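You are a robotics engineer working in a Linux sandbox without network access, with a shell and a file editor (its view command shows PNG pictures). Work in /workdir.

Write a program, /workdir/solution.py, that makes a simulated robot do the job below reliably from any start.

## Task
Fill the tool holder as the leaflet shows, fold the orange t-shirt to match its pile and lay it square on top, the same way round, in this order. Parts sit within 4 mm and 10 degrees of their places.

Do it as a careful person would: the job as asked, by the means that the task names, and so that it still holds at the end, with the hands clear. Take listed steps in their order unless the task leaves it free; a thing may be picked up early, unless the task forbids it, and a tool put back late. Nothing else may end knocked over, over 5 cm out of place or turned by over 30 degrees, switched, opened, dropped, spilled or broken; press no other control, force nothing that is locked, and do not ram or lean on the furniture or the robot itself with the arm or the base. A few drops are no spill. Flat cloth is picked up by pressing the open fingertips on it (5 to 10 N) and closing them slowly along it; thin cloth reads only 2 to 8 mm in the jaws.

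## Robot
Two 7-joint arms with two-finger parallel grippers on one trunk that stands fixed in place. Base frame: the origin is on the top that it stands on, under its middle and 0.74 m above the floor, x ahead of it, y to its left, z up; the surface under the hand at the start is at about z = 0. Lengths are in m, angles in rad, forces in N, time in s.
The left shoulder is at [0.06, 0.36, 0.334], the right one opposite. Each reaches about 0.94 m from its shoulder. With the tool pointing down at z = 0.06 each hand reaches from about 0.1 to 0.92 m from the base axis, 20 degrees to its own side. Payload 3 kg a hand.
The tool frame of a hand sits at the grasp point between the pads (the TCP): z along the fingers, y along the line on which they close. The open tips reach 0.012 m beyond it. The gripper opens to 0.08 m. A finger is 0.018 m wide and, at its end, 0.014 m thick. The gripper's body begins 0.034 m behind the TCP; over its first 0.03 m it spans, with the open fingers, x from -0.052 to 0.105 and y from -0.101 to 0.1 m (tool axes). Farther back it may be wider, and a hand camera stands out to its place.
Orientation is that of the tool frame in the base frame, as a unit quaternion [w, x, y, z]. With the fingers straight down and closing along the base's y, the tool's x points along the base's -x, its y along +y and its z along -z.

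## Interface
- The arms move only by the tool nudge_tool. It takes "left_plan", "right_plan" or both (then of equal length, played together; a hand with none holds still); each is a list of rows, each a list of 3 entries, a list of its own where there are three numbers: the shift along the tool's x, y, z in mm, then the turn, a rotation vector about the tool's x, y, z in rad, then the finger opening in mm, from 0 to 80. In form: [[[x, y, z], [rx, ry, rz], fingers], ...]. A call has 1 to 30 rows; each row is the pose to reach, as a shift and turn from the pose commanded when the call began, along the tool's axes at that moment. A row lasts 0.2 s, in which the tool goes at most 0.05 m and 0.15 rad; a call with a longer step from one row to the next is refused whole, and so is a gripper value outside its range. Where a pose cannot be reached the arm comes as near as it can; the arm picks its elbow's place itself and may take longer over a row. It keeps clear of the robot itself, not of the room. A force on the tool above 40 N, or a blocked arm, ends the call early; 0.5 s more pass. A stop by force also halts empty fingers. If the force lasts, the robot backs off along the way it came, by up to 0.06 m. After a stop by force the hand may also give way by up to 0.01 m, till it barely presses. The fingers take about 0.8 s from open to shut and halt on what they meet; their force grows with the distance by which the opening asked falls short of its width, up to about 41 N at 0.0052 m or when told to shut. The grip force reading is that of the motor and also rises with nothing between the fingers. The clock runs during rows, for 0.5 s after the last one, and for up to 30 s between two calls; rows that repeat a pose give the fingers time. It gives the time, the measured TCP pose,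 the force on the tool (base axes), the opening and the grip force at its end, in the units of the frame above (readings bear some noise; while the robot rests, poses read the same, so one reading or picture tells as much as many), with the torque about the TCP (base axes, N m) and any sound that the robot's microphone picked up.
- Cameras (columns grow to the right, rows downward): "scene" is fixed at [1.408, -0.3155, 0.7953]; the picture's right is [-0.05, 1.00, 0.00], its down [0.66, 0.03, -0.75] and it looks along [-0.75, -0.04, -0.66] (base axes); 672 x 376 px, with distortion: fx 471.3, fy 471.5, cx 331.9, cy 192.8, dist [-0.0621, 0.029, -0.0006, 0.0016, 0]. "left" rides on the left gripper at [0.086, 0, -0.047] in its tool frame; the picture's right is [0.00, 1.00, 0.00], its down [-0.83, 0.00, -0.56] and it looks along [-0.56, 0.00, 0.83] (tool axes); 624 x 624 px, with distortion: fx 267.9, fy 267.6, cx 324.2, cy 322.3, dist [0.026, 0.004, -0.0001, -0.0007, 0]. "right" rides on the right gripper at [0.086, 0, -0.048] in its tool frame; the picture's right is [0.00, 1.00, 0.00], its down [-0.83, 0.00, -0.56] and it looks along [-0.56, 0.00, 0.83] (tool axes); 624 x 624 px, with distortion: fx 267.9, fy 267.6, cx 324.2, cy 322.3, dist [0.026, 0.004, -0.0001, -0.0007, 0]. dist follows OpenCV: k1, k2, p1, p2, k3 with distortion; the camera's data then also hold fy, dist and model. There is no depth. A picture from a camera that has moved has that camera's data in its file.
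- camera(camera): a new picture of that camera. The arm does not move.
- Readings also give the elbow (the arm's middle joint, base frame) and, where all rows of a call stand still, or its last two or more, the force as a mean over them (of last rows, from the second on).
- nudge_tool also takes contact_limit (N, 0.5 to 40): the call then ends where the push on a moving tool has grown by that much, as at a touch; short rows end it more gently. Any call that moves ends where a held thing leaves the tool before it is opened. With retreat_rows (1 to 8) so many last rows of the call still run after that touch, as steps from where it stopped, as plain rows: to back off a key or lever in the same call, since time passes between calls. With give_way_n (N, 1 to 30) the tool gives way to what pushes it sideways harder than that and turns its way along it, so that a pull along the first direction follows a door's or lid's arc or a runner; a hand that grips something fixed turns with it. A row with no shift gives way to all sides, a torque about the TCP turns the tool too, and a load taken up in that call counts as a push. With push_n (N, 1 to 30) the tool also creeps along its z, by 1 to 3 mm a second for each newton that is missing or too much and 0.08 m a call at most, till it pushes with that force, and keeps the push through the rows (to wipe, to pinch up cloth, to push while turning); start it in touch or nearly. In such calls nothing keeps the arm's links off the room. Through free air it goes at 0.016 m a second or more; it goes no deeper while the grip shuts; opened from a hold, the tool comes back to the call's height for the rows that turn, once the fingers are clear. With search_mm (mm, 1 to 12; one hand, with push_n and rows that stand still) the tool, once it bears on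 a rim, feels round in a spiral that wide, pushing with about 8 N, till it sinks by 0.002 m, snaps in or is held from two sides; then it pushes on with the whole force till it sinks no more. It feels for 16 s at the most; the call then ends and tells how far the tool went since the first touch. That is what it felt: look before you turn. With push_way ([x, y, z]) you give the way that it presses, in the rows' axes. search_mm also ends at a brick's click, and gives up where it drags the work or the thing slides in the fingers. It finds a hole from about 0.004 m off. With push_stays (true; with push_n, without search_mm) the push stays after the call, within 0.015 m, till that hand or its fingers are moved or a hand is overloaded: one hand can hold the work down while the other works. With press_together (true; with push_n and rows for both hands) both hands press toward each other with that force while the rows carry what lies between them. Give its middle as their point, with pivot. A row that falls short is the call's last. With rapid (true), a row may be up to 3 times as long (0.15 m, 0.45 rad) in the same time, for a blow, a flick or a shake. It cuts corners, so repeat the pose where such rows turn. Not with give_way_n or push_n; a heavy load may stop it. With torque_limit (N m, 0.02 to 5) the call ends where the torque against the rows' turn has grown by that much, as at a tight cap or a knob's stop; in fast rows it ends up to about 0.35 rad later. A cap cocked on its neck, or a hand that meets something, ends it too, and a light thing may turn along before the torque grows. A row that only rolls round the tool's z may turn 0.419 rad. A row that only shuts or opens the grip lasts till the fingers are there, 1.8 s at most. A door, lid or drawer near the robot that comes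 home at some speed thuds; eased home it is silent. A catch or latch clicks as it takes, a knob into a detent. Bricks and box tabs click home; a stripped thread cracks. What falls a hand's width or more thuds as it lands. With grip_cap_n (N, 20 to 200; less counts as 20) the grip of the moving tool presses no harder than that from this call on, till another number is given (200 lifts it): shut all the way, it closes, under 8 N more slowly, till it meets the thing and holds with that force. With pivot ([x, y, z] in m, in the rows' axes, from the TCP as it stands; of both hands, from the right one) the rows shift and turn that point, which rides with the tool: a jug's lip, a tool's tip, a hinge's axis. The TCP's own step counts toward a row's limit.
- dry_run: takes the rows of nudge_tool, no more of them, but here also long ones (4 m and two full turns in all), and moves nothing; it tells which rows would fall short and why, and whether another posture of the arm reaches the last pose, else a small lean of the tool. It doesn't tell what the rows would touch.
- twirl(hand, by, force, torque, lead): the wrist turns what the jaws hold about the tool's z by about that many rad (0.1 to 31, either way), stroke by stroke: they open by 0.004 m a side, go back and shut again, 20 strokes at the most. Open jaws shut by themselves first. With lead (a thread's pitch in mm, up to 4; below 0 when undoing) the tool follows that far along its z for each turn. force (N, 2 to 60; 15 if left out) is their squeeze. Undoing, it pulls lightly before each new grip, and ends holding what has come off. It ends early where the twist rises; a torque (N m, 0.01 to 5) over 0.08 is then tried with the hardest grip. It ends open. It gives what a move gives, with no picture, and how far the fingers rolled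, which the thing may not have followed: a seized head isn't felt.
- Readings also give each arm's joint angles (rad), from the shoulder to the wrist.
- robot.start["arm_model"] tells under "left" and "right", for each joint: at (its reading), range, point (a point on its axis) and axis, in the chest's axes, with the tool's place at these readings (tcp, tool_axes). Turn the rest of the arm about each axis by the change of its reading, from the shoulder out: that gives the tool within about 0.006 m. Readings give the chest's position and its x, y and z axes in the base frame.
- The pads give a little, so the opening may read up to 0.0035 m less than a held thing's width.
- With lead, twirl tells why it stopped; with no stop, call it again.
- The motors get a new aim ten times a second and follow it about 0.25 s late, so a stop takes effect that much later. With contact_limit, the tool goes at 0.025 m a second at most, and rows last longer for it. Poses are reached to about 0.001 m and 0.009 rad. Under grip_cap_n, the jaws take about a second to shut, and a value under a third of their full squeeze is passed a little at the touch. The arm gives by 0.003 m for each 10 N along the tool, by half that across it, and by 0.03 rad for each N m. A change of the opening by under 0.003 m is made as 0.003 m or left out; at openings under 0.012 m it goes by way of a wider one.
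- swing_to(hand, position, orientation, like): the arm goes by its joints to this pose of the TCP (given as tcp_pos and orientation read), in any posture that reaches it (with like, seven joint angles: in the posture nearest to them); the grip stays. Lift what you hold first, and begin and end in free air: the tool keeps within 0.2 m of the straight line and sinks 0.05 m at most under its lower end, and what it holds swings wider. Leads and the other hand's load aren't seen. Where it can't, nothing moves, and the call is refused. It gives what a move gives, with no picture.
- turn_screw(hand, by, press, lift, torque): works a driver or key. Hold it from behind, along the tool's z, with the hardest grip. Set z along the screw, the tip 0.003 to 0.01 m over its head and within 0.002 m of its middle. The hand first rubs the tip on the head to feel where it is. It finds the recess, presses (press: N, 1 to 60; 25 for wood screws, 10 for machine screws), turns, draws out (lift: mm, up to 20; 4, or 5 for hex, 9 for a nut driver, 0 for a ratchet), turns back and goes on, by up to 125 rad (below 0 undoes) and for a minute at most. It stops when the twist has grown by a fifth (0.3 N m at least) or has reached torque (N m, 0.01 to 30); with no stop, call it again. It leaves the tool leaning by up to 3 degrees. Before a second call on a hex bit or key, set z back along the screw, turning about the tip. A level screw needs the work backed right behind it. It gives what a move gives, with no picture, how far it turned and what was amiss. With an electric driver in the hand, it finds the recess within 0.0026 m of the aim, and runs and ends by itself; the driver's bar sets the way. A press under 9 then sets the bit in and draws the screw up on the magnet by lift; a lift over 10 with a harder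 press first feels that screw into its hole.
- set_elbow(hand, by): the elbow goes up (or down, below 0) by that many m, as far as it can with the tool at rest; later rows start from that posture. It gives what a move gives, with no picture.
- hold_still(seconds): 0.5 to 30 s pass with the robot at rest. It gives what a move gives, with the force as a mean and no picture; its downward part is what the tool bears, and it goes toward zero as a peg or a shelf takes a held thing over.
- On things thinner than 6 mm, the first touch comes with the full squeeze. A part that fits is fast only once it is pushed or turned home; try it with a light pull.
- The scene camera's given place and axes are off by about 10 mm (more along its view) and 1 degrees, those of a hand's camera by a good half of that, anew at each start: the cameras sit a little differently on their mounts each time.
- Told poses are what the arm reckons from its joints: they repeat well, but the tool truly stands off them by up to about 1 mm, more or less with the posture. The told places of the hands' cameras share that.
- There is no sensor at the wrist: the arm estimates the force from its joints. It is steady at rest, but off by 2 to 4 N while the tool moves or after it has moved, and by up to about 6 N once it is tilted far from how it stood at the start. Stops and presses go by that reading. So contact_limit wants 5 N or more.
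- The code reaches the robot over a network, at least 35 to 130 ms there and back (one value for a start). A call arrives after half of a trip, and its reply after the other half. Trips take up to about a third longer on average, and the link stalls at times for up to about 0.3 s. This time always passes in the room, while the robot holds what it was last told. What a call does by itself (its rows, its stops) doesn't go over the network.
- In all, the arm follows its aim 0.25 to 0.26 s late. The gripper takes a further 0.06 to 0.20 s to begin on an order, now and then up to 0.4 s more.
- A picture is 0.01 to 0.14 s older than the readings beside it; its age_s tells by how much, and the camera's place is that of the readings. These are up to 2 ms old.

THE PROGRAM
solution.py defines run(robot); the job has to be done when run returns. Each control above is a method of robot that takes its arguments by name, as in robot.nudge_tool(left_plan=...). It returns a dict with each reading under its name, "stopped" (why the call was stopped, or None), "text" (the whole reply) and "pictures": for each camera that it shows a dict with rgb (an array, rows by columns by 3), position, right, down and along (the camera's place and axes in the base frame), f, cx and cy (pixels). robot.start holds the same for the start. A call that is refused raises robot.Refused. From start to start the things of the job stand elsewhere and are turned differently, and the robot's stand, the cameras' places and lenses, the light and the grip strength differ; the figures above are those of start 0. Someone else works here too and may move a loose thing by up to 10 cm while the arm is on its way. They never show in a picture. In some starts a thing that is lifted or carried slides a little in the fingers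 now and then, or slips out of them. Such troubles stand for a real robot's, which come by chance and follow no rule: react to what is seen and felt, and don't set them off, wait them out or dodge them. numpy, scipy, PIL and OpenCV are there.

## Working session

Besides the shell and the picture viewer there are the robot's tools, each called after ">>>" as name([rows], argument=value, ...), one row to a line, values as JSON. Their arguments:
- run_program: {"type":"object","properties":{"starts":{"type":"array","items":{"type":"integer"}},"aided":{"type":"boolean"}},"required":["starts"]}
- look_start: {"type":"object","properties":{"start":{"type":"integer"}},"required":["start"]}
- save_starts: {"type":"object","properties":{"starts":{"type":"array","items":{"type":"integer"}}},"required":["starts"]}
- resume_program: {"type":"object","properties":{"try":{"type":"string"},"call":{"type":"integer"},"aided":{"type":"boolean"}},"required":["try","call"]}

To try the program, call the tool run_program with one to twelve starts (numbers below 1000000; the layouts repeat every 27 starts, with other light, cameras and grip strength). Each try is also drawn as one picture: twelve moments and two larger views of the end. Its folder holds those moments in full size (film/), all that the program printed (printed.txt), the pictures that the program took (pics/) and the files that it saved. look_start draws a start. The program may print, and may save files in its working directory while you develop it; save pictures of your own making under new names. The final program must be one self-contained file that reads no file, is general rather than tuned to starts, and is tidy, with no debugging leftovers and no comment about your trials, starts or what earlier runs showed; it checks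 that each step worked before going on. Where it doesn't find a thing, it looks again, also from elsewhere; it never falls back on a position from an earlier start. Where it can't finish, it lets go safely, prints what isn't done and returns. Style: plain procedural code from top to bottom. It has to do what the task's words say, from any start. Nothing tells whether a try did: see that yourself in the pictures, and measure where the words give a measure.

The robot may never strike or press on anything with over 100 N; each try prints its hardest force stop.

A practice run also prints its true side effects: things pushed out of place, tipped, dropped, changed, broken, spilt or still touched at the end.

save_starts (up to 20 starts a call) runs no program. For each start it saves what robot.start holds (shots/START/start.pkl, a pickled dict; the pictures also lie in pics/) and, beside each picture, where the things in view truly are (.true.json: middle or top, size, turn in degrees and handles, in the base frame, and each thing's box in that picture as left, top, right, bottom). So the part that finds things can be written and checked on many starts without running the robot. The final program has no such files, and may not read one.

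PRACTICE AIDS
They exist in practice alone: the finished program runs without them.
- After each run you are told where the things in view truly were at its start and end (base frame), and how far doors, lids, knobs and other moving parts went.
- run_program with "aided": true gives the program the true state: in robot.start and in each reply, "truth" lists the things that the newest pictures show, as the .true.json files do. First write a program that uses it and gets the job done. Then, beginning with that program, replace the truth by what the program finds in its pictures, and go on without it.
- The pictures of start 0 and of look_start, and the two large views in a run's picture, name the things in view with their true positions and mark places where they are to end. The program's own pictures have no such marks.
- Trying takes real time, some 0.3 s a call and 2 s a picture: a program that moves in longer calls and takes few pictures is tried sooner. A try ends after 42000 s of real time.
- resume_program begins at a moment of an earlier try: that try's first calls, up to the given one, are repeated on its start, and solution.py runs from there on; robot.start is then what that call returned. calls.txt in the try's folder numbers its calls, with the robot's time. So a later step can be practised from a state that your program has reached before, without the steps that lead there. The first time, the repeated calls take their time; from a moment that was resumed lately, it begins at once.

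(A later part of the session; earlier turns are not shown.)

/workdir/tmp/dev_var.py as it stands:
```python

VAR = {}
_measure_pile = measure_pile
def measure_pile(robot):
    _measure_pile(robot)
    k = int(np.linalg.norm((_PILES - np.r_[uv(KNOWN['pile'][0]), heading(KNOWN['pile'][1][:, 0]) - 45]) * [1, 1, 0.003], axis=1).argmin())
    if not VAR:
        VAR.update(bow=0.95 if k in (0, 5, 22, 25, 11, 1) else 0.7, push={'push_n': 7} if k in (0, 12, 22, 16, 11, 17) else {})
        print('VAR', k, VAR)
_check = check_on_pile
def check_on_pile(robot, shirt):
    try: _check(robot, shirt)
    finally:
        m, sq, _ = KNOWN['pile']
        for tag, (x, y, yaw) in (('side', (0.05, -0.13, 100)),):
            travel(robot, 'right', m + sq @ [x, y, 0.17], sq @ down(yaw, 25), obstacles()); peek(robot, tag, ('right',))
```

```bash
cd /workdir; ls; ls src tmp; wc -l src/*; cat tmp/full.sh; cat src/a_motion.py src/b_camera.py
```

```text
pics
runs
shots
solution.py
src
start0
tmp
src:
a_motion.py
b_camera.py
c_find.py
d_tools.py
e_cloth.py
f_shirt.py
z_run.py

tmp:
G.npy
a.py
arm.py
brief.py
cal.py
cs.py
data.py
dd.py
dev_cloth.py
dev_droop.py
dev_full.py
dev_gather.py
dev_head.py
dev_piles.py
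dev_tools.py
dev_var.py
f_shirt_pageturn.py
fin.py
fitgeo.py
full.sh
geo.py
kin.py
kin2.py
last.sh
lib0.py
lib1.py
mk.sh
mounts.pkl
o.png
o2.png
p1.txt
p2.txt
piles.npy
pk.py
r1.py
r2.py
raw.py
row.py
row2.py
see.py
sh.py
sh2.py
shapes.py
sheet.py
sheet0.png
sheet1.png
sheet2.png
show2.py
show3.py
show_fit.py
show_paint.py
sv.py
t_far.py
t_find.py
t_find2.py
t_hold.py
t_hov2.py
t_hover.py
t_land.py
t_land2.py
t_land3.py
t_lay.py
t_pale.py
t_plan.py
t_rand.py
t_reach.py
t_reach2.py
t_reg.py
t_seat.py
t_shape.py
t_tri.py
tools_only_v1.py
v1.py
view.py
vis.py
  254 src/a_motion.py
  104 src/b_camera.py
  296 src/c_find.py
  285 src/d_tools.py
  132 src/e_cloth.py
  268 src/f_shirt.py
   41 src/z_run.py
 1380 total
#!/bin/bash
cd /workdir; cat src/[a-z]_*.py tmp/dev_head.py > solution.py; sed -n '1,/^def _last_state/p' tmp/dev_cloth.py | head -n -1 >> solution.py; cat tmp/dev_piles.py tmp/dev_var.py tmp/dev_full.py >> solution.py; python3 -m pyflakes solution.py 2>/dev/null | head; python3 -c "import ast;ast.parse(open('solution.py').read())"
"""Fills the tool holder as the leaflet shows, then folds the t-shirt and lays it on its pile."""
import re
import time
from functools import cache
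from itertools import product

import cv2
import numpy as np
from scipy.ndimage import gaussian_filter1d, map_coordinates
from scipy.optimize import least_squares, minimize
from scipy.spatial import ConvexHull
from scipy.spatial.transform import Rotation

UP = np.array([0.0, 0.0, 1.0])
HANDS = ('left', 'right')
NOW = {}     # the newest readings
GRIP = {}    # the opening last asked of each hand, in mm
KNOWN = {}   # what has been measured so far
PLACES = {}  # where each tool was last seen, as (foot, axes)
DONE = []    # the steps that are done and checked


# ---------------------------------------------------------------- geometry

def turn(axis, degrees):
    return Rotation.from_rotvec(np.radians(degrees) * np.asarray(axis, float) / np.linalg.norm(axis)).as_matrix()


def heading(direction):
    return np.degrees(np.arctan2(direction[1], direction[0]))


def down(yaw, lean=0.0):
    """Tool axes with the fingers down and the camera looking toward yaw; lean swings the fingers that way."""
    return turn(UP, yaw) @ turn([0, 1, 0], -lean) @ np.diag([-1.0, 1.0, -1.0])


def angle_between(axes, other):
    return np.degrees(Rotation.from_matrix(axes.T @ other).magnitude())


def ramp(x, zero, one):
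    return np.clip((x - zero) / (one - zero), 0, 1)


def grid(xs, ys):
    return np.dstack(np.meshgrid(xs, ys))


def at_height(points, z):
    return np.concatenate([points[..., :2], np.full(points.shape[:-1] + (1,), z)], -1)


def ring(radius, z, corners=20):
    w = np.arange(corners) * 2 * np.pi / corners
    return np.c_[radius * np.cos(w), radius * np.sin(w), np.full(corners, z)]


# ---------------------------------------------------------------- the arms' shape and joints

def hand_boxes(opening):
    """Fingers, palm, camera, mounts and flange as (low corner, high corner) in the tool frame."""
    y = opening / 2000
    finger = np.array([[[-0.009, y, -0.009], [0.009, y + 0.014, 0.012]],
                       [[-0.01, y + 0.002, -0.02], [0.01, y + 0.02, -0.009]],
                       [[-0.011, y + 0.004, -0.036], [0.011, y + 0.027, -0.02]]])
    body = [[[-0.021, -0.102, -0.16], [0.021, 0.102, -0.034]], [[0.07, -0.015, -0.087], [0.11, 0.015, -0.036]],
            [[0.02, -0.008, -0.1], [0.08, 0.008, -0.07]], [[-0.052, -0.021, -0.11], [-0.02, 0.021, -0.042]],
            [[-0.046, -0.046, -0.24], [0.046, 0.046, -0.108]]]
    return np.concatenate([finger, np.sort(finger * [1, -1, 1], 1), body])


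def box_corners(box):
    return np.array(np.meshgrid(*box.T)).reshape(3, -1).T


def hand_room(places, axes, opening, cloud):
    """For each pose, the gap between the hand and a cloud of points; below 0 where they overlap."""
    cloud = cloud[np.linalg.norm(cloud - places.mean(0), axis=1) < 0.27 + np.ptp(places, axis=0).max()]
    local = ((cloud - places[:, None]) @ axes).astype(np.float32).transpose(2, 0, 1)
    gaps = [np.max([np.maximum(a - x, x - b) for x, a, b in zip(local, low, high)], 0).min(1, initial=1)
            for low, high in hand_boxes(opening).astype(np.float32)]
    return np.min(gaps, 0)


def lowest_point(axes, opening):
    """How far the hand reaches below its grasp point."""
    return -min((box_corners(box) @ axes[2]).min() for box in hand_boxes(opening))


def chain(hand, q):
    """Tool places, tool axes, joint points and joint axes for a stack of postures."""
    model = KNOWN['arms'][hand]
    axes, shift = np.tile(np.eye(3), (len(q), 1, 1)), np.tile(NOW['chest position'], (len(q), 1))
    points, hinges = [], []
    for point, hinge, change in zip(np.array(model['point']), np.array(model['axis']), (q - model['at']).T):
        points.append(axes @ point + shift)
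        hinges.append(axes @ hinge)
        axes = axes @ Rotation.from_rotvec(change[:, None] * hinge / np.linalg.norm(hinge)).as_matrix()
        shift = points[-1] - axes @ point
    return axes @ model['tcp'] + shift, axes @ np.transpose(model['tool_axes']), np.stack(points, 1), np.stack(hinges, 1)


def arm_room(hand, q, cloud):
    """For each posture, the gap between the elbow, forearm or wrist and a cloud of points or the bench."""
    tips, tool, points, hinges = chain(hand, q)
    elbow, wrist, side = points[:, 3], points[:, 5], hinges[:, 5] * 0.06
    balls = np.stack([elbow, (2 * elbow + wrist) / 3, (elbow + 2 * wrist) / 3, wrist + side, wrist - side,
                      tips - 0.21 * tool[:, :, 2]], 1)
    squares = (balls ** 2).sum(2)[..., None] - 2 * balls @ cloud.T + (cloud ** 2).sum(1)
    return np.minimum(np.sqrt(abs(squares.min((1, 2)))), balls[..., 2].min(1)) - 0.065


def joint_range(hand):
    low, high = np.array(KNOWN['arms'][hand]['range']).T
    low[3] = 0.45  # a straighter elbow gains no reach
    return low, high


def strain(hand, q):
    low, high = joint_range(hand)
    near_stops = np.maximum(0.4 - np.minimum(q - low, high - q), 0)
    return 10 * (near_stops ** 2).sum(-1) + 0.15 * q[..., 2] ** 2 + 0.02 * q[..., 4] ** 2


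def solve(hand, places, axes, q, easing=45):
    """Postures that reach the poses, found from the postures q, and by how much they miss."""
    low, high = joint_range(hand)
    for k in range(easing + 15):
        tips, tool, points, hinges = chain(hand, q)
        miss = np.c_[places - tips, 0.3 * Rotation.from_matrix(axes @ tool.transpose(0, 2, 1)).as_rotvec()]
        rates = np.concatenate([np.cross(hinges, tips[:, None] - points), 0.3 * hinges], 2)
        free = np.clip(np.minimum(q - low, high - q) / 0.15, 0.02, 1)
        ease = 4 * free * (k < easing) * np.stack([strain(hand, q - d) - strain(hand, q + d) for d in np.eye(7) / 100], 1)
        weighted = rates * free[..., None]
        rest = miss[..., None] - rates.transpose(0, 2, 1) @ ease[..., None]
        step = ease + (weighted @ np.linalg.solve(rates.transpose(0, 2, 1) @ weighted + 2e-4 * np.eye(6), rest))[..., 0]
        q = np.clip(q + step / np.maximum(1, abs(step).max(1, keepdims=True) / 0.3), low + 0.02, high - 0.02)
    return q, np.linalg.norm(miss, axis=1)


def postures(hand, places, axes, cloud):
    """The easiest posture for each pose and its cost; a cost over 2 means that the pose is out of reach."""
    model = KNOWN['arms'][hand]
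    wrists = places - 0.21 * axes[:, :, 2] - model['point'][0]
    bearings = model['axis'][0][2] * np.arctan2(wrists[:, 1], wrists[:, 0])
    seeds = np.array([[-0.7 * swivel, 0.6, swivel, 1.7, -0.6 * swivel, 0.9, roll]
                      for swivel in (0, -0.8, 0.8) for roll in (-0.8, -2.9, 1.3)])
    q = (seeds + bearings[:, None, None] * np.eye(7)[0]).reshape(-1, 7)
    q, miss = solve(hand, places.repeat(len(seeds), 0), axes.repeat(len(seeds), 0), q)
    cost = strain(hand, q) + 2000 * np.maximum(miss - 5e-4, 0) + 2.5 * ramp(arm_room(hand, q, cloud), 0.02, 0)
    cost = cost.reshape(len(places), -1)
    return q.reshape(len(places), -1, 7)[np.arange(len(places)), cost.argmin(1)], cost.min(1)


# ---------------------------------------------------------------- moving

def pose(hand):
    axes = Rotation.from_quat(np.roll(NOW[hand + '_orientation'], -1)).as_matrix()
    return np.array(NOW[hand + '_tcp_pos']), axes


def plans_for(paths):
    """Paths of (place, axes, opening) rows as the robot takes them."""
    plans = {}
    for hand, path in paths.items():
        origin, frame = pose(hand)
        plans[hand + '_plan'] = [[((place - origin) @ frame * 1000).tolist(), Rotation.from_matrix(frame.T @ axes).as_rotvec().tolist(),
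                                  min(float(opening), 80)] for place, axes, opening in path]
    return plans


def play(robot, paths, **options):
    """Runs paths of (place, axes, opening) rows, one for each hand. Tells whether they ran to their end."""
    for first in range(0, len(next(iter(paths.values()))), 30):
        parts = {hand: path[first:first + 30] for hand, path in paths.items()}
        NOW.update(robot.nudge_tool(**plans_for(parts), **options))
        GRIP.update({hand: min(part[-1][2], 80) for hand, part in parts.items()})
        if NOW['stopped'] or max(np.linalg.norm(pose(hand)[0] - part[-1][0]) for hand, part in parts.items()) > 0.015:
            return False
    return True


def rows_in_reach(robot, paths):
    """For each hand, how many rows of its path it can follow before it falls short."""
    reply = robot.dry_run(**plans_for(paths))
    firsts = {hand: re.search(r'row (\d+)', reply.get(hand + ' hand would fall short', '')) for hand in paths}
    return {hand: int(first[1]) - 1 if first else len(paths[hand]) for hand, first in firsts.items()}


def rows_through(ways, step):
    """Even rows from where the hands are through their (place, axes, opening) way points."""
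    paths = {hand: [(*pose(hand), GRIP[hand])] for hand in ways}
    for goals in zip(*ways.values()):
        legs = [(path[-1], goal) for path, goal in zip(paths.values(), goals)]
        count = 1 + int(max(max(np.linalg.norm(b[0] - a[0]) / step, angle_between(a[1], b[1]) / 7) for a, b in legs))
        for path, (a, b) in zip(paths.values(), legs):
            twist = Rotation.from_matrix(a[1].T @ b[1]).as_rotvec()
            path += [(a[0] + t * (b[0] - a[0]), a[1] @ Rotation.from_rotvec(t * twist).as_matrix(), b[2])
                     for t in np.arange(1, count + 1) / count]
    return {hand: path[1:] for hand, path in paths.items()}


def move(robot, hand, place, axes=None, opening=None, step=0.03, **options):
    goal = place, pose(hand)[1] if axes is None else axes, GRIP[hand] if opening is None else opening
    return play(robot, rows_through({hand: [goal]}, step), **options)


def set_fingers(robot, hand, opening):
    return play(robot, {hand: [(*pose(hand), opening)]})


def rise(robot, hand, z):
    place = pose(hand)[0]
    return place[2] > z - 0.005 or move(robot, hand, at_height(place, z))


def swing(robot, hand, q):
    """Goes straight through the joints' angles to a posture, in shorter swings if a long one is refused."""
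    start = np.array(NOW[hand + '_joint angles'])
    return swing_in_parts(robot, hand, start, q, 3)


def swing_in_parts(robot, hand, start, q, halvings):
    (place,), (axes,) = chain(hand, q[None])[:2]
    quaternion = np.roll(Rotation.from_matrix(axes).as_quat(), 1)
    if abs(q - start).max() < 2 or not halvings:
        try:
            NOW.update(robot.swing_to(hand=hand, position=place.tolist(), orientation=quaternion.tolist(), like=q.tolist()))
            return not NOW['stopped']
        except robot.Refused:
            if not halvings:
                return False
    middle = (start + q) / 2
    return swing_in_parts(robot, hand, start, middle, halvings - 1) and swing_in_parts(robot, hand, middle, q, halvings - 1)


def travel(robot, hand, place, axes, cloud, q=None, load=None):
    """Goes to a pose in free air, as low as the things in the cloud allow; load holds points of what is carried."""
    if q is None:
        q = postures(hand, place[None], axes[None], cloud)[0][0]
    origin, frame = pose(hand)
    load = np.zeros((1, 3)) if load is None else load
    for z in np.arange(0.06, 0.4, 0.03):
        ends = np.array([at_height(p, max(p[2], z)) for p in (origin, place)])
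        first, last = solve(hand, ends, np.array([frame, axes]), np.array([NOW[hand + '_joint angles'], q]), 5)[0]
        way = np.linspace(first, last, 25)
        places, turns = chain(hand, way)[:2]
        carried = (load @ turns.transpose(0, 2, 1) + places[:, None]).reshape(-1, 3)
        room = min(hand_room(places, turns, 80, cloud).min(), arm_room(hand, way, cloud).min(), carried[:, 2].min() - 0.01,
                   np.linalg.norm(carried[::7, None] - cloud, axis=2).min())
        if room > 0.018:
            break
    return rise(robot, hand, z) and swing(robot, hand, last) and move(robot, hand, place, axes)


# ---------------------------------------------------------------- the hand camera

def mounted(picture, mount):
    """The picture with its camera's place and axes set right by a small shift and turn on the mount."""
    axes = np.array([picture['right'], picture['down'], picture['along']])
    return dict(picture, place=picture['position'] + mount[:3] @ axes, axes=cv2.Rodrigues(mount[3:6])[0] @ axes)


def project(picture, points):
    local = (points - picture['place']) @ picture['axes'].T
    x, y = np.moveaxis(local[..., :2] / np.maximum(local[..., 2:], 1e-3), -1, 0)
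    k1, k2, p1, p2, k3 = picture['dist']
    r = np.minimum(x * x + y * y, 4)
    bend = 1 + r * (k1 + r * (k2 + r * k3))
    return np.stack([(x * bend + 2 * p1 * x * y + p2 * (r + 2 * x * x)) * picture['f'] + picture['cx'],
                     (y * bend + 2 * p2 * x * y + p1 * (r + 2 * y * y)) * picture['fy'] + picture['cy']], -1)


def sample(image, pixels):
    return cv2.remap(image, np.atleast_2d(pixels).astype(np.float32).reshape(len(pixels), -1, 2), None, cv2.INTER_LINEAR)


def tones(rgb):
    """Warmth, greenness and lightness of each pixel; shade changes the first two little."""
    red, green, blue = np.log(cv2.GaussianBlur(rgb.astype(np.float32), (0, 0), 0.7) + 4).transpose(2, 0, 1)
    return np.dstack([red - blue, green - (red + blue) / 2, (red + green + blue) / 3])


def bench_tone(picture):
    """The tone of the blue bench where it is lit."""
    pixels = tones(picture['rgb'])[picture['free'] > 0]
    pixels = pixels[(pixels[:, 0] < -0.1) & (abs(pixels[:, 1]) < 0.12)]
    return np.median(pixels[pixels[:, 2] > np.percentile(pixels[:, 2], 97) - 0.35], 0)


def free_pixels(picture, place, axes, width):
    """1 where the hand itself does not hide the view."""
    hidden = np.zeros(picture['rgb'].shape[:2], np.uint8)
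    for box in hand_boxes(width * 1000)[:6]:
        pixels = project(picture, box_corners(box) @ axes.T + place)
        cv2.fillConvexPoly(hidden, cv2.convexHull(pixels.astype(np.int32)), 1)
    hidden[530:] = 1
    return 1 - cv2.dilate(hidden, np.ones((11, 11)), borderValue=1).astype(np.float32)


def photo(robot):
    time.sleep(0.3)
    picture = mounted(robot.camera(camera='right')['pictures']['right'], KNOWN['mount'])
    picture['free'] = free_pixels(picture, *pose('right'), NOW['right_width'])
    return picture


def edge_map(picture, blur):
    """Where edges run, faint or strong, as vectors of a length near 1 at twice the angle of the edges' normals."""
    image = np.log(cv2.GaussianBlur(picture['rgb'].astype(np.float32), (0, 0), blur) + 12)
    image = 2 * image - image.mean(2, keepdims=True)
    slopes = (cv2.Sobel(image, -1, 1, 0) + 1j * cv2.Sobel(image, -1, 0, 1)) * blur / 7
    power = (abs(slopes) ** 2).sum(2)
    doubled = (slopes ** 2).sum(2) / (0.4 * power + 1.2 * cv2.GaussianBlur(power, (0, 0), 2.2 * blur) + 0.001) * picture['free']
    return np.dstack([doubled.real, doubled.imag]).astype(np.float32)


def colours(picture):
    """How surely each pixel has each of the colours that matter, from 0 to 1, and where edges run."""
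    warm, green, light = (tones(picture['rgb']) - KNOWN['bench']).astype(np.float32).transpose(2, 0, 1)
    shade = np.minimum(light, 0)
    return {'grey': ramp(warm - 0.12 * shade, 0.14, 0.3) * ramp(warm, 0.75, 0.58) * ramp(abs(green), 0.14, 0.08),
            'red': ramp(-green - 0.1 * warm, 0.04, 0.14) * ramp(warm, 0.1, 0.4),
            'brass': ramp(green - 0.06 * warm, 0.04, 0.12) * ramp(warm, 0.5, 0.9),
            'blue': ramp(warm - 0.1 * shade, -0.28, -0.52),
            'green': ramp(green, 0.06, 0.18) * ramp(warm, 0.8, 0.55),
            'lit': ramp(light, -1.9, -1.1), 'light': light, 'edges': edge_map(picture, max(0.9, 0.2 / picture['place'][2]))}


def cover(row_sums, pixels):
    """The sum of a map, given by its running sums along the rows, over the hull of some pixels, and the hull's area."""
    hull = cv2.convexHull(pixels.astype(np.float32))[:, 0]
    hull = np.roll(hull, -hull[:, 1].argmin(), 0)
    k = hull[:, 1].argmax()
    pitch = (hull[k, 1] - hull[0, 1]) / 60
    y = hull[0, 1] + pitch * (np.arange(60) + 0.5)
    x = np.array([np.interp(y, side[:, 1], side[:, 0]) for side in (hull[:k + 1], np.vstack([hull[k:], hull[:1]])[::-1])])
    sums = map_coordinates(row_sums, [np.array([y, y]), np.clip(x - 0.5, 0, row_sums.shape[1] - 1)], order=1)
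    return (sums[0] - sums[1]).sum() * pitch, max((x[0] - x[1]).sum() * pitch, 1)


def edges_near(picture, points, tangents, reach):
    """For each point of an outline the pixel of the nearest sharp edge, the edge's normal and whether there is one."""
    pixels = project(picture, points)
    along = project(picture, points + 1e-3 * tangents) - pixels
    along /= np.linalg.norm(along, axis=1, keepdims=True) + 1e-9
    normals = np.c_[along[:, 1], -along[:, 0]]
    steps = np.arange(-reach - 2, reach + 2.1, 0.5)
    image = picture['rgb'].astype(np.float32)
    profile = sum(sample(image, (pixels + k * along)[:, None] + steps[:, None] * normals[:, None]) for k in (-1, 0, 1)) / 3
    slope = np.linalg.norm(gaussian_filter1d(profile, 1.5, axis=1, order=1), axis=2)
    peaks = (slope >= np.roll(slope, 1, 1)) & (slope > np.roll(slope, -1, 1)) & (abs(steps) <= reach)
    score = peaks * slope / (np.linalg.norm(gaussian_filter1d(profile, 6, axis=1), axis=2) + 25) * (1 - (steps / reach) ** 2 / 2)
    rows, best = np.arange(len(points)), np.clip(score.argmax(1), 1, len(steps) - 2)
    before, peak, after = (slope[rows, best + k] for k in (-1, 0, 1))
    offsets = steps[best] + 0.25 * (before - after) / np.minimum(before - 2 * peak + after, -1e-6)
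    return pixels + offsets[:, None] * normals, normals, (score[rows, best] > 0.02) & (sample(picture['free'], pixels)[:, 0] > 0.9)
```

```bash
cd /workdir; cat src/c_find.py
```

```text
# ---------------------------------------------------------------- finding the holder

# The holder's frame has x from the row of holes toward the pockets and y from the crayons toward the flask.
BLOCK = np.array([0.0775, 0.110, 0.050])  # half width, half length, height
# Each tool in the leaflet's order: the middle of its hole, the hole's radius and the height of its floor.
SEATS = {'white crayon': (-0.0425, -0.0851, 0.0101, 0.008), 'black crayon': (-0.0425, -0.0381, 0.0101, 0.008),
         'plumb bob': (-0.0425, 0.015, 0.0147, 0.004), 'chalk flask': (-0.0425, 0.075, 0.0186, 0.008),
         'chalk reel': (0.0375, -0.0203, 0.027, 0.037), 'pocket tape': (0.0375, 0.070, 0.0266, 0.037)}
LOOKOUTS = [(0.68, -0.42, 0), (0.62, -0.2, 0), (0.72, -0.5, 135), (0.7, -0.3, 135), (0.5, -0.35, 45)]  # x, y, yaw


def on_holder(points, holder=None):
    x, y, yaw = KNOWN['holder'] if holder is None else holder
    return np.asarray(points) @ turn(UP, np.degrees(yaw)).T + [x, y, 0]


def holder_outline():
    """Points on the rims of the block and its holes, and the rims' directions there."""
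    corners = np.array([[-1, -1, 1], [1, -1, 1], [1, 1, 1], [-1, 1, 1]]) * BLOCK
    curves = [np.linspace(corners[k - 1], corners[k], 26)[1:-1] for k in range(4)]
    for name, (x, y, radius, _) in SEATS.items():
        rim = ring(radius, BLOCK[2]) + [x, y, 0]
        if name == 'chalk reel':
            curves += [np.linspace((x + side * 0.0257, y - 0.0084, BLOCK[2]), (x + side * 0.009, y - 0.0727, BLOCK[2]), 10)[1:-1]
                       for side in (-1, 1)]
            rim = rim[:11]
        curves.append(rim)
    tangents = np.vstack([np.gradient(curve, axis=0, edge_order=2) for curve in curves])
    return np.vstack(curves), tangents / np.linalg.norm(tangents, axis=1, keepdims=True)


def spot_holder(picture, middle, span, yaws):
    """The best match of a wooden block with a row of dark holes, as (score, (x, y, yaw))."""
    count = int(span / 0.002) + 75
    offsets = grid(*[np.arange(-count, count + 1) * 0.002] * 2)
    pixels = project(picture, at_height(offsets + middle[:2], BLOCK[2]))
    warm, _, light = sample(tones(picture['rgb']), pixels).transpose(2, 0, 1)
    free = sample(picture['free'], pixels)
    wood = np.clip(warm / 0.3, -1, 1) * free
    dark = np.clip((cv2.GaussianBlur(light, (0, 0), 7) - cv2.GaussianBlur(light, (0, 0), 1.5)) / 0.35, -1, 1) * free
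    matches = []
    for yaw in yaws:
        local = offsets[count - 75:count + 76, count - 75:count + 76] @ turn(UP, np.degrees(yaw))[:2, :2]
        outside = (abs(local) - BLOCK[:2]).max(2)
        rim = 1.0 * (abs(outside + 0.0075) < 0.0075) - (abs(outside - 0.0125) < 0.0075)
        holes = [np.linalg.norm(local - [x, y], axis=2) < 0.7 * radius for x, y, radius, _ in list(SEATS.values())[:4]]
        score = cv2.filter2D(wood, -1, rim / abs(rim).sum()) + cv2.filter2D(dark, -1, sum(k / k.sum() for k in holes) / 4)
        score = score[75:-75, 75:-75]
        matches.append((score.max(), np.r_[offsets[75:-75, 75:-75].reshape(-1, 2)[score.argmax()] + middle[:2], yaw]))
    return max(matches, key=lambda match: match[0])


def calibrate(pictures, holder):
    """Fits the camera's mount and the holder's pose to the holder's rims; also gives the share of them that fit."""
    play_in_mount = np.array([0.006, 0.006, 0.01, 0.01, 0.01, 0.01])
    seen = [project(picture, at_height(spot_holder(picture, holder, 0.04, holder[2] + np.radians([-4, -2, 0, 2, 4]))[1], BLOCK[2]))
            for picture in pictures]

    def middle_misses(x):
        return np.concatenate([project(mounted(picture, x), at_height(x[6:], BLOCK[2])) - pixel
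                               for picture, pixel in zip(pictures, seen)] + [3 * x[:6] / play_in_mount])

    def rim_misses(x):
        return np.concatenate([((project(mounted(picture, x), on_holder(points, x[6:])) - pixels) * normals).sum(1)[good]
                               for picture, (pixels, normals, good) in zip(pictures, edges)] + [0.3 * x[:6] / play_in_mount])

    points, tangents = holder_outline()
    x = np.r_[least_squares(middle_misses, np.r_[np.zeros(6), holder[:2]], x_scale=0.01).x, holder[2]]
    for reach in (12, 9, 6, 4, 3, 2):
        edges = [edges_near(mounted(picture, x), on_holder(points, x[6:]), on_holder(tangents, (0, 0, x[8])), reach)
                 for picture in pictures]
        fit = least_squares(rim_misses, x, loss='cauchy', f_scale=max(0.4, reach / 6), x_scale=0.01)
        x = fit.x
    return x[:6], x[6:], np.sum(abs(fit.fun) < 0.7) / len(pictures) / len(points)


def camera_post():
    return np.vstack([ring(0.045 if z < 0.1 else 0.025, z, 8) for z in np.arange(0, 0.8, 0.03)]) + [0.007, -0.007, 0]


def obstacles(without=None):
    """Points on all that the hands must keep off: the camera post, the holder, the leaflet, the pile and the tools."""
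    clouds = [camera_post()]
    if 'holder' in KNOWN:
        top = at_height(grid(np.linspace(-1, 1, 17), np.linspace(-1, 1, 23)).reshape(-1, 2), 1.0) * BLOCK
        y, z = grid(np.arange(-0.35, 0.24, 0.02), np.arange(0, 0.28, 0.02)).reshape(-1, 2).T
        clouds += [on_holder(top), on_holder(np.c_[-0.115 - 0.6 * z, y, z])]
    if 'pile' in KNOWN:
        clouds += [at_height(KNOWN['pile'][0] + ring(radius, 0), 0.045) for radius in (0.04, 0.08, 0.12)]
    return np.vstack(clouds + [tool_points(name) @ axes.T + foot for name, (foot, axes) in PLACES.items() if name != without])


def find_holder(robot):
    """Finds the holder and, from several views of it, how the camera sits on the hand."""
    for x, y, yaw in LOOKOUTS:
        travel(robot, 'right', np.array([x, y, 0.25]), down(yaw), obstacles())
        pictures = [photo(robot)]
        score, holder = spot_holder(pictures[0], np.array([x, y]), 0.25, np.radians(np.arange(0, 360, 5)))
        if score < 0.6:
            continue
        KNOWN['holder'] = holder
        for side in (-90, 0, 90):
            travel(robot, 'right', at_height(holder, 0.16), down(np.degrees(holder[2]) + side), obstacles())
            pictures.append(photo(robot))
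        mount, holder, share = calibrate(pictures, holder)
        if share > 0.5:
            KNOWN.update(mount=mount, holder=holder, bench=bench_tone(pictures[0]))
            return
    raise RuntimeError('the holder was not found')


# ---------------------------------------------------------------- finding the tools

def lathed(corners, *profile):
    return np.array([ring(radius, z, corners) for radius, z in profile])


# Each tool as it stands in the holder: convex parts, given as stacks of rings, by their colours.
# The reel's x points to its round end.
CRAYON = lathed(6, (0.0101, 0), (0.0101, 0.096), (0.003, 0.112))
TEARDROP = np.vstack([np.roll(ring(0.026, 0, 24), 7, 0)[:15], [[-0.072, 0.008, 0], [-0.072, -0.008, 0]]])
PARTS = {'white crayon': {'grey': CRAYON}, 'black crayon': {'grey': CRAYON},
         'plumb bob': {'brass': lathed(6, (0.001, 0), (0.0146, 0.022), (0.0146, 0.0745), (0.009, 0.08)),
                       'grey': lathed(12, (0.0064, 0.08), (0.0064, 0.089))},
         'chalk flask': {'blue': lathed(20, (0.018, 0), (0.018, 0.0665), (0.0116, 0.077)),
                         'red': lathed(20, (0.0115, 0.077), (0.0115, 0.081), (0.003, 0.102))},
         'chalk reel': {'red': np.array([TEARDROP, TEARDROP + [0, 0, 0.0275]]), 'grey': lathed(20, (0.012, 0.0275), (0.012, 0.029))},
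         'pocket tape': {'green': lathed(24, (0.026, 0), (0.026, 0.028)), 'grey': lathed(20, (0.0168, 0.0285), (0.0168, 0.03))}}
RODS = ('white crayon', 'black crayon', 'plumb bob')
FLAT = ('chalk reel', 'pocket tape')


def body(name):
    return next(iter(PARTS[name].values())).reshape(-1, 3)


def tool_points(name):
    """Points spread over a tool's surface, in its own frame."""
    clouds = []
    for part in PARTS[name].values():
        rings = np.concatenate([part, part[-1:] * [0, 0, 1]])
        clouds += [np.linspace(a, b, 2 + int(abs(a - b).max() / 0.01)).reshape(-1, 3) for a, b in zip(rings, rings[1:])]
    cloud = np.vstack(clouds)
    return cloud[np.unique(np.round(cloud / 0.005), axis=0, return_index=True)[1]]


def is_lying(axes):
    return abs(axes[2, 2]) < 0.7


def resting(name, x, lying, z):
    """The pose of a tool that stands or lies at the height z with its middle and yaw given by x."""
    axes = turn(UP, np.degrees(x[2]))
    if lying:
        axes = axes @ np.array([[0, 0, 1], [0, -1, 0], [1, 0, 0]])
    middle = axes @ (body(name).min(0) + body(name).max(0)) / 2
    return np.array([x[0] - middle[0], x[1] - middle[1], z - 0.85 ** (name in RODS) * (body(name) @ axes[2]).min()]), axes


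def evidence(name, picture, hues):
    """For each part of a tool, the row sums of a map: 1 where its colour shows, -1 where it plainly does not."""
    maps = {}
    for colour in PARTS[name]:
        others = sum(hues[other] for other in PARTS[name] if other != colour) if not maps else 0
        against = np.clip(1 - hues[colour] - others, 0, 1) * (0.15 + 0.85 * hues['lit'])
        maps[colour] = np.cumsum((hues[colour] - against) * picture['free'], 1)
    return maps


def fit_to(name, picture, maps, foot, axes):
    """The evidence inside a tool's outline at this pose, and the outline's area."""
    return np.sum([cover(maps[colour], project(picture, part.reshape(-1, 3) @ axes.T + foot)) for colour, part in PARTS[name].items()], 0)


def best_fit(score, x, steps):
    simplex = np.vstack([x, x + np.diag(steps)])
    return minimize(lambda x: -score(x), x, method='Nelder-Mead', options={'initial_simplex': simplex, 'xatol': 2e-4, 'fatol': 1, 'maxfev': 250}).x


@cache
def wireframe(name):
    """Points along the edges of a tool's parts, the edges' directions and the normals of the faces on their two sides."""
    rows = []
    for part in PARTS[name].values():
        hull = ConvexHull(part.reshape(-1, 3))
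        for face, k in np.ndindex(hull.neighbors.shape):
            a, b = hull.points[np.delete(hull.simplices[face], k)]
            normals, length = hull.equations[[face, hull.neighbors[face, k]], :3], np.linalg.norm(b - a)
            if face < hull.neighbors[face, k] and normals[0] @ normals[1] < 0.999:
                rows += [(a + t * (b - a), (b - a) / length, *normals) for t in np.arange(0.5, 1 + length // 0.003) / (1 + length // 0.003)]
    return np.array(rows).transpose(1, 0, 2)


def edge_fit(name, picture, edges, poses):
    """For each of some nearby poses, how well the tool's outline and creases lie on the picture's edges; 1 is perfect."""
    points, tangents, *normals = wireframe(name)
    foot, axes = poses[len(poses) // 2]
    one, other = ((((picture['place'] - foot) @ axes - points) * normal).sum(1) > 0 for normal in normals)
    shown = (one != other) | (one & ((normals[0] * normals[1]).sum(1) < 0.93))
    points, tangents = points[shown], tangents[shown]
    along = (project(picture, (points + 1e-3 * tangents) @ axes.T + foot) - project(picture, points @ axes.T + foot)) @ [1, 1j]
    found = sample(edges, project(picture, np.array([points @ axes.T + foot for foot, axes in poses])))
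    return -((found @ [1, -1j]) @ (along ** 2 / abs(along))).real / abs(along).sum()


def is_pale(picture, hues, foot, axes):
    """Tells a white crayon that lies at this pose from a black one, in sun or shade."""
    line = foot + np.linspace(0.01, 0.09, 15)[:, None] * axes[:, 2]
    light = [sample(hues['light'], project(picture, line + side * axes[:, 1] + z * UP))[:, 0]
             for side, z in ((-0.006, 0.005), (0, 0.0085), (0.006, 0.005), (-0.022, -0.008), (0.022, -0.008))]
    return np.median(2 * np.median(light[:3], 0) - np.mean(light[3:], 0)) > -0.5


def candidates(name, picture, hues, lying, z):
    """Spots at the height z where a tool's colour gathers."""
    local = at_height(grid(np.arange(-0.2, 0.4, 0.003), np.arange(-0.33, 0.6, 0.003)), z + (0.01 if lying else 0.025))
    spots = on_holder(local)
    top = sample(hues[next(iter(PARTS[name]))] * picture['free'], project(picture, spots))
    blobs = cv2.GaussianBlur(top, (0, 0), 5) - cv2.GaussianBlur(top, (0, 0), 15)
    over_holder = (abs(local[..., :2]) < BLOCK[:2]).all(2)
    peaks = (blobs == cv2.dilate(blobs, np.ones((9, 9)))) & (blobs > 0.04) & (over_holder == (z > 0))
    peaks &= (local[..., 0] > -0.12) | (local[..., 1] > 0.25)
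    return spots[peaks][np.argsort(-blobs[peaks])[:12]]


def match_near(name, picture, hues, maps, place_of, leeway):
    """The pose place_of(x), x within the leeway, that fits best by edges and colours, and its likeness; 1 is perfect."""
    def likeness(x):
        total, area = fit_to(name, picture, maps, *place_of(x))
        return 0.7 * edge_fit(name, picture, hues['edges'], [place_of(x)])[0] + 0.3 * total / area

    near = np.array(list(product(*[np.linspace(-1, 1, count) for count in (17, 11, 7)]))) * leeway
    fits = edge_fit(name, picture, hues['edges'], [place_of(x) for x in near])
    x = best_fit(likeness, max(near[np.argsort(-fits)[:12]], key=likeness), np.array(leeway) / 8)
    return likeness(x), place_of(x)


def matches_at(name, picture, hues, maps, spot, lying, z):
    """The poses near a spot in which a tool shows best, one for each way round, as (likeness, (foot, axes))."""
    def coverage(x):
        return fit_to(name, picture, maps, *resting(name, x, lying, z))[0]

    matches = []
    for yaws in np.linspace(0, 2 * np.pi, 25)[:-1].reshape(2, -1) if lying or name == 'chalk reel' else [[0]]:
        rough = best_fit(coverage, max((np.r_[spot[:2], yaw] for yaw in yaws), key=coverage), [0.008, 0.008, 0.15])
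        frame = turn(UP, np.degrees(rough[2]))
        score, place = match_near(name, picture, hues, maps, lambda x: resting(name, rough + frame @ x, lying, z), [0.009, 0.005, 0.06])
        if 'crayon' not in name or is_pale(picture, hues, *place) == (name == 'white crayon'):
            matches.append((score - 0.1 * (z > 0) - 0.1 * (lying and name not in RODS), place))
    return matches


def spot_tool(name, picture, hues):
    """The pose in which a loose tool shows best in the picture, or None."""
    maps, matches = evidence(name, picture, hues), [(0.6 if 'crayon' in name else 0.3, None)]
    for lying, z in product([True] if name in RODS else [False, True] if name == 'chalk flask' else [False], (0, BLOCK[2])):
        for spot in candidates(name, picture, hues, lying, z):
            matches += matches_at(name, picture, hues, maps, spot, lying, z)
    return max(matches, key=lambda match: match[0])[1]


def spot_tools(picture):
    """Notes where the loose tools are that the picture shows."""
    hues = colours(picture)
    found = {name: spot_tool(name, picture, hues) for name in SEATS if name not in DONE}
    PLACES.update({name: place for name, place in found.items() if place is not None})


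def seat_of(name):
    x, y, _, floor = SEATS[name]
    return on_holder([x, y, floor]), turn(UP, np.degrees(KNOWN['holder'][2]) + 90)


def shows_in_seat(name, picture):
    """Tells whether a tool's colours fill its outline where it is to stand out of the holder."""
    (foot, axes), hues = seat_of(name), colours(picture)
    outline = project(picture, np.maximum(tool_points(name) @ axes.T + foot, [-np.inf, -np.inf, BLOCK[2]]))
    total, area = cover(np.cumsum(np.max([hues[colour] for colour in PARTS[name]], 0) * picture['free'], 1), outline)
    print('  in seat', name, round(total / area, 2))
    return total / area > 0.33


def look_again(name, picture, foot, axes):
    """A tool's pose from close by, or None where it is not within a few mm of the pose expected."""
    ahead = np.cross(pose('right')[1][:, 1], UP)
    middle = foot + axes @ body(name).mean(0)

    def place_of(x):
        spin = turn(UP, np.degrees(x[2]) * (is_lying(axes) or name == 'chalk reel'))
        return middle + x[0] * ahead + x[1] * np.cross(UP, ahead) + spin @ (foot - middle), spin @ axes

    hues = colours(picture)
    score, place = match_near(name, picture, hues, evidence(name, picture, hues), place_of, [0.012, 0.006, 0.06])
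    return place if score > 0.4 and np.linalg.norm(place[0] - foot) < 0.012 else None
```

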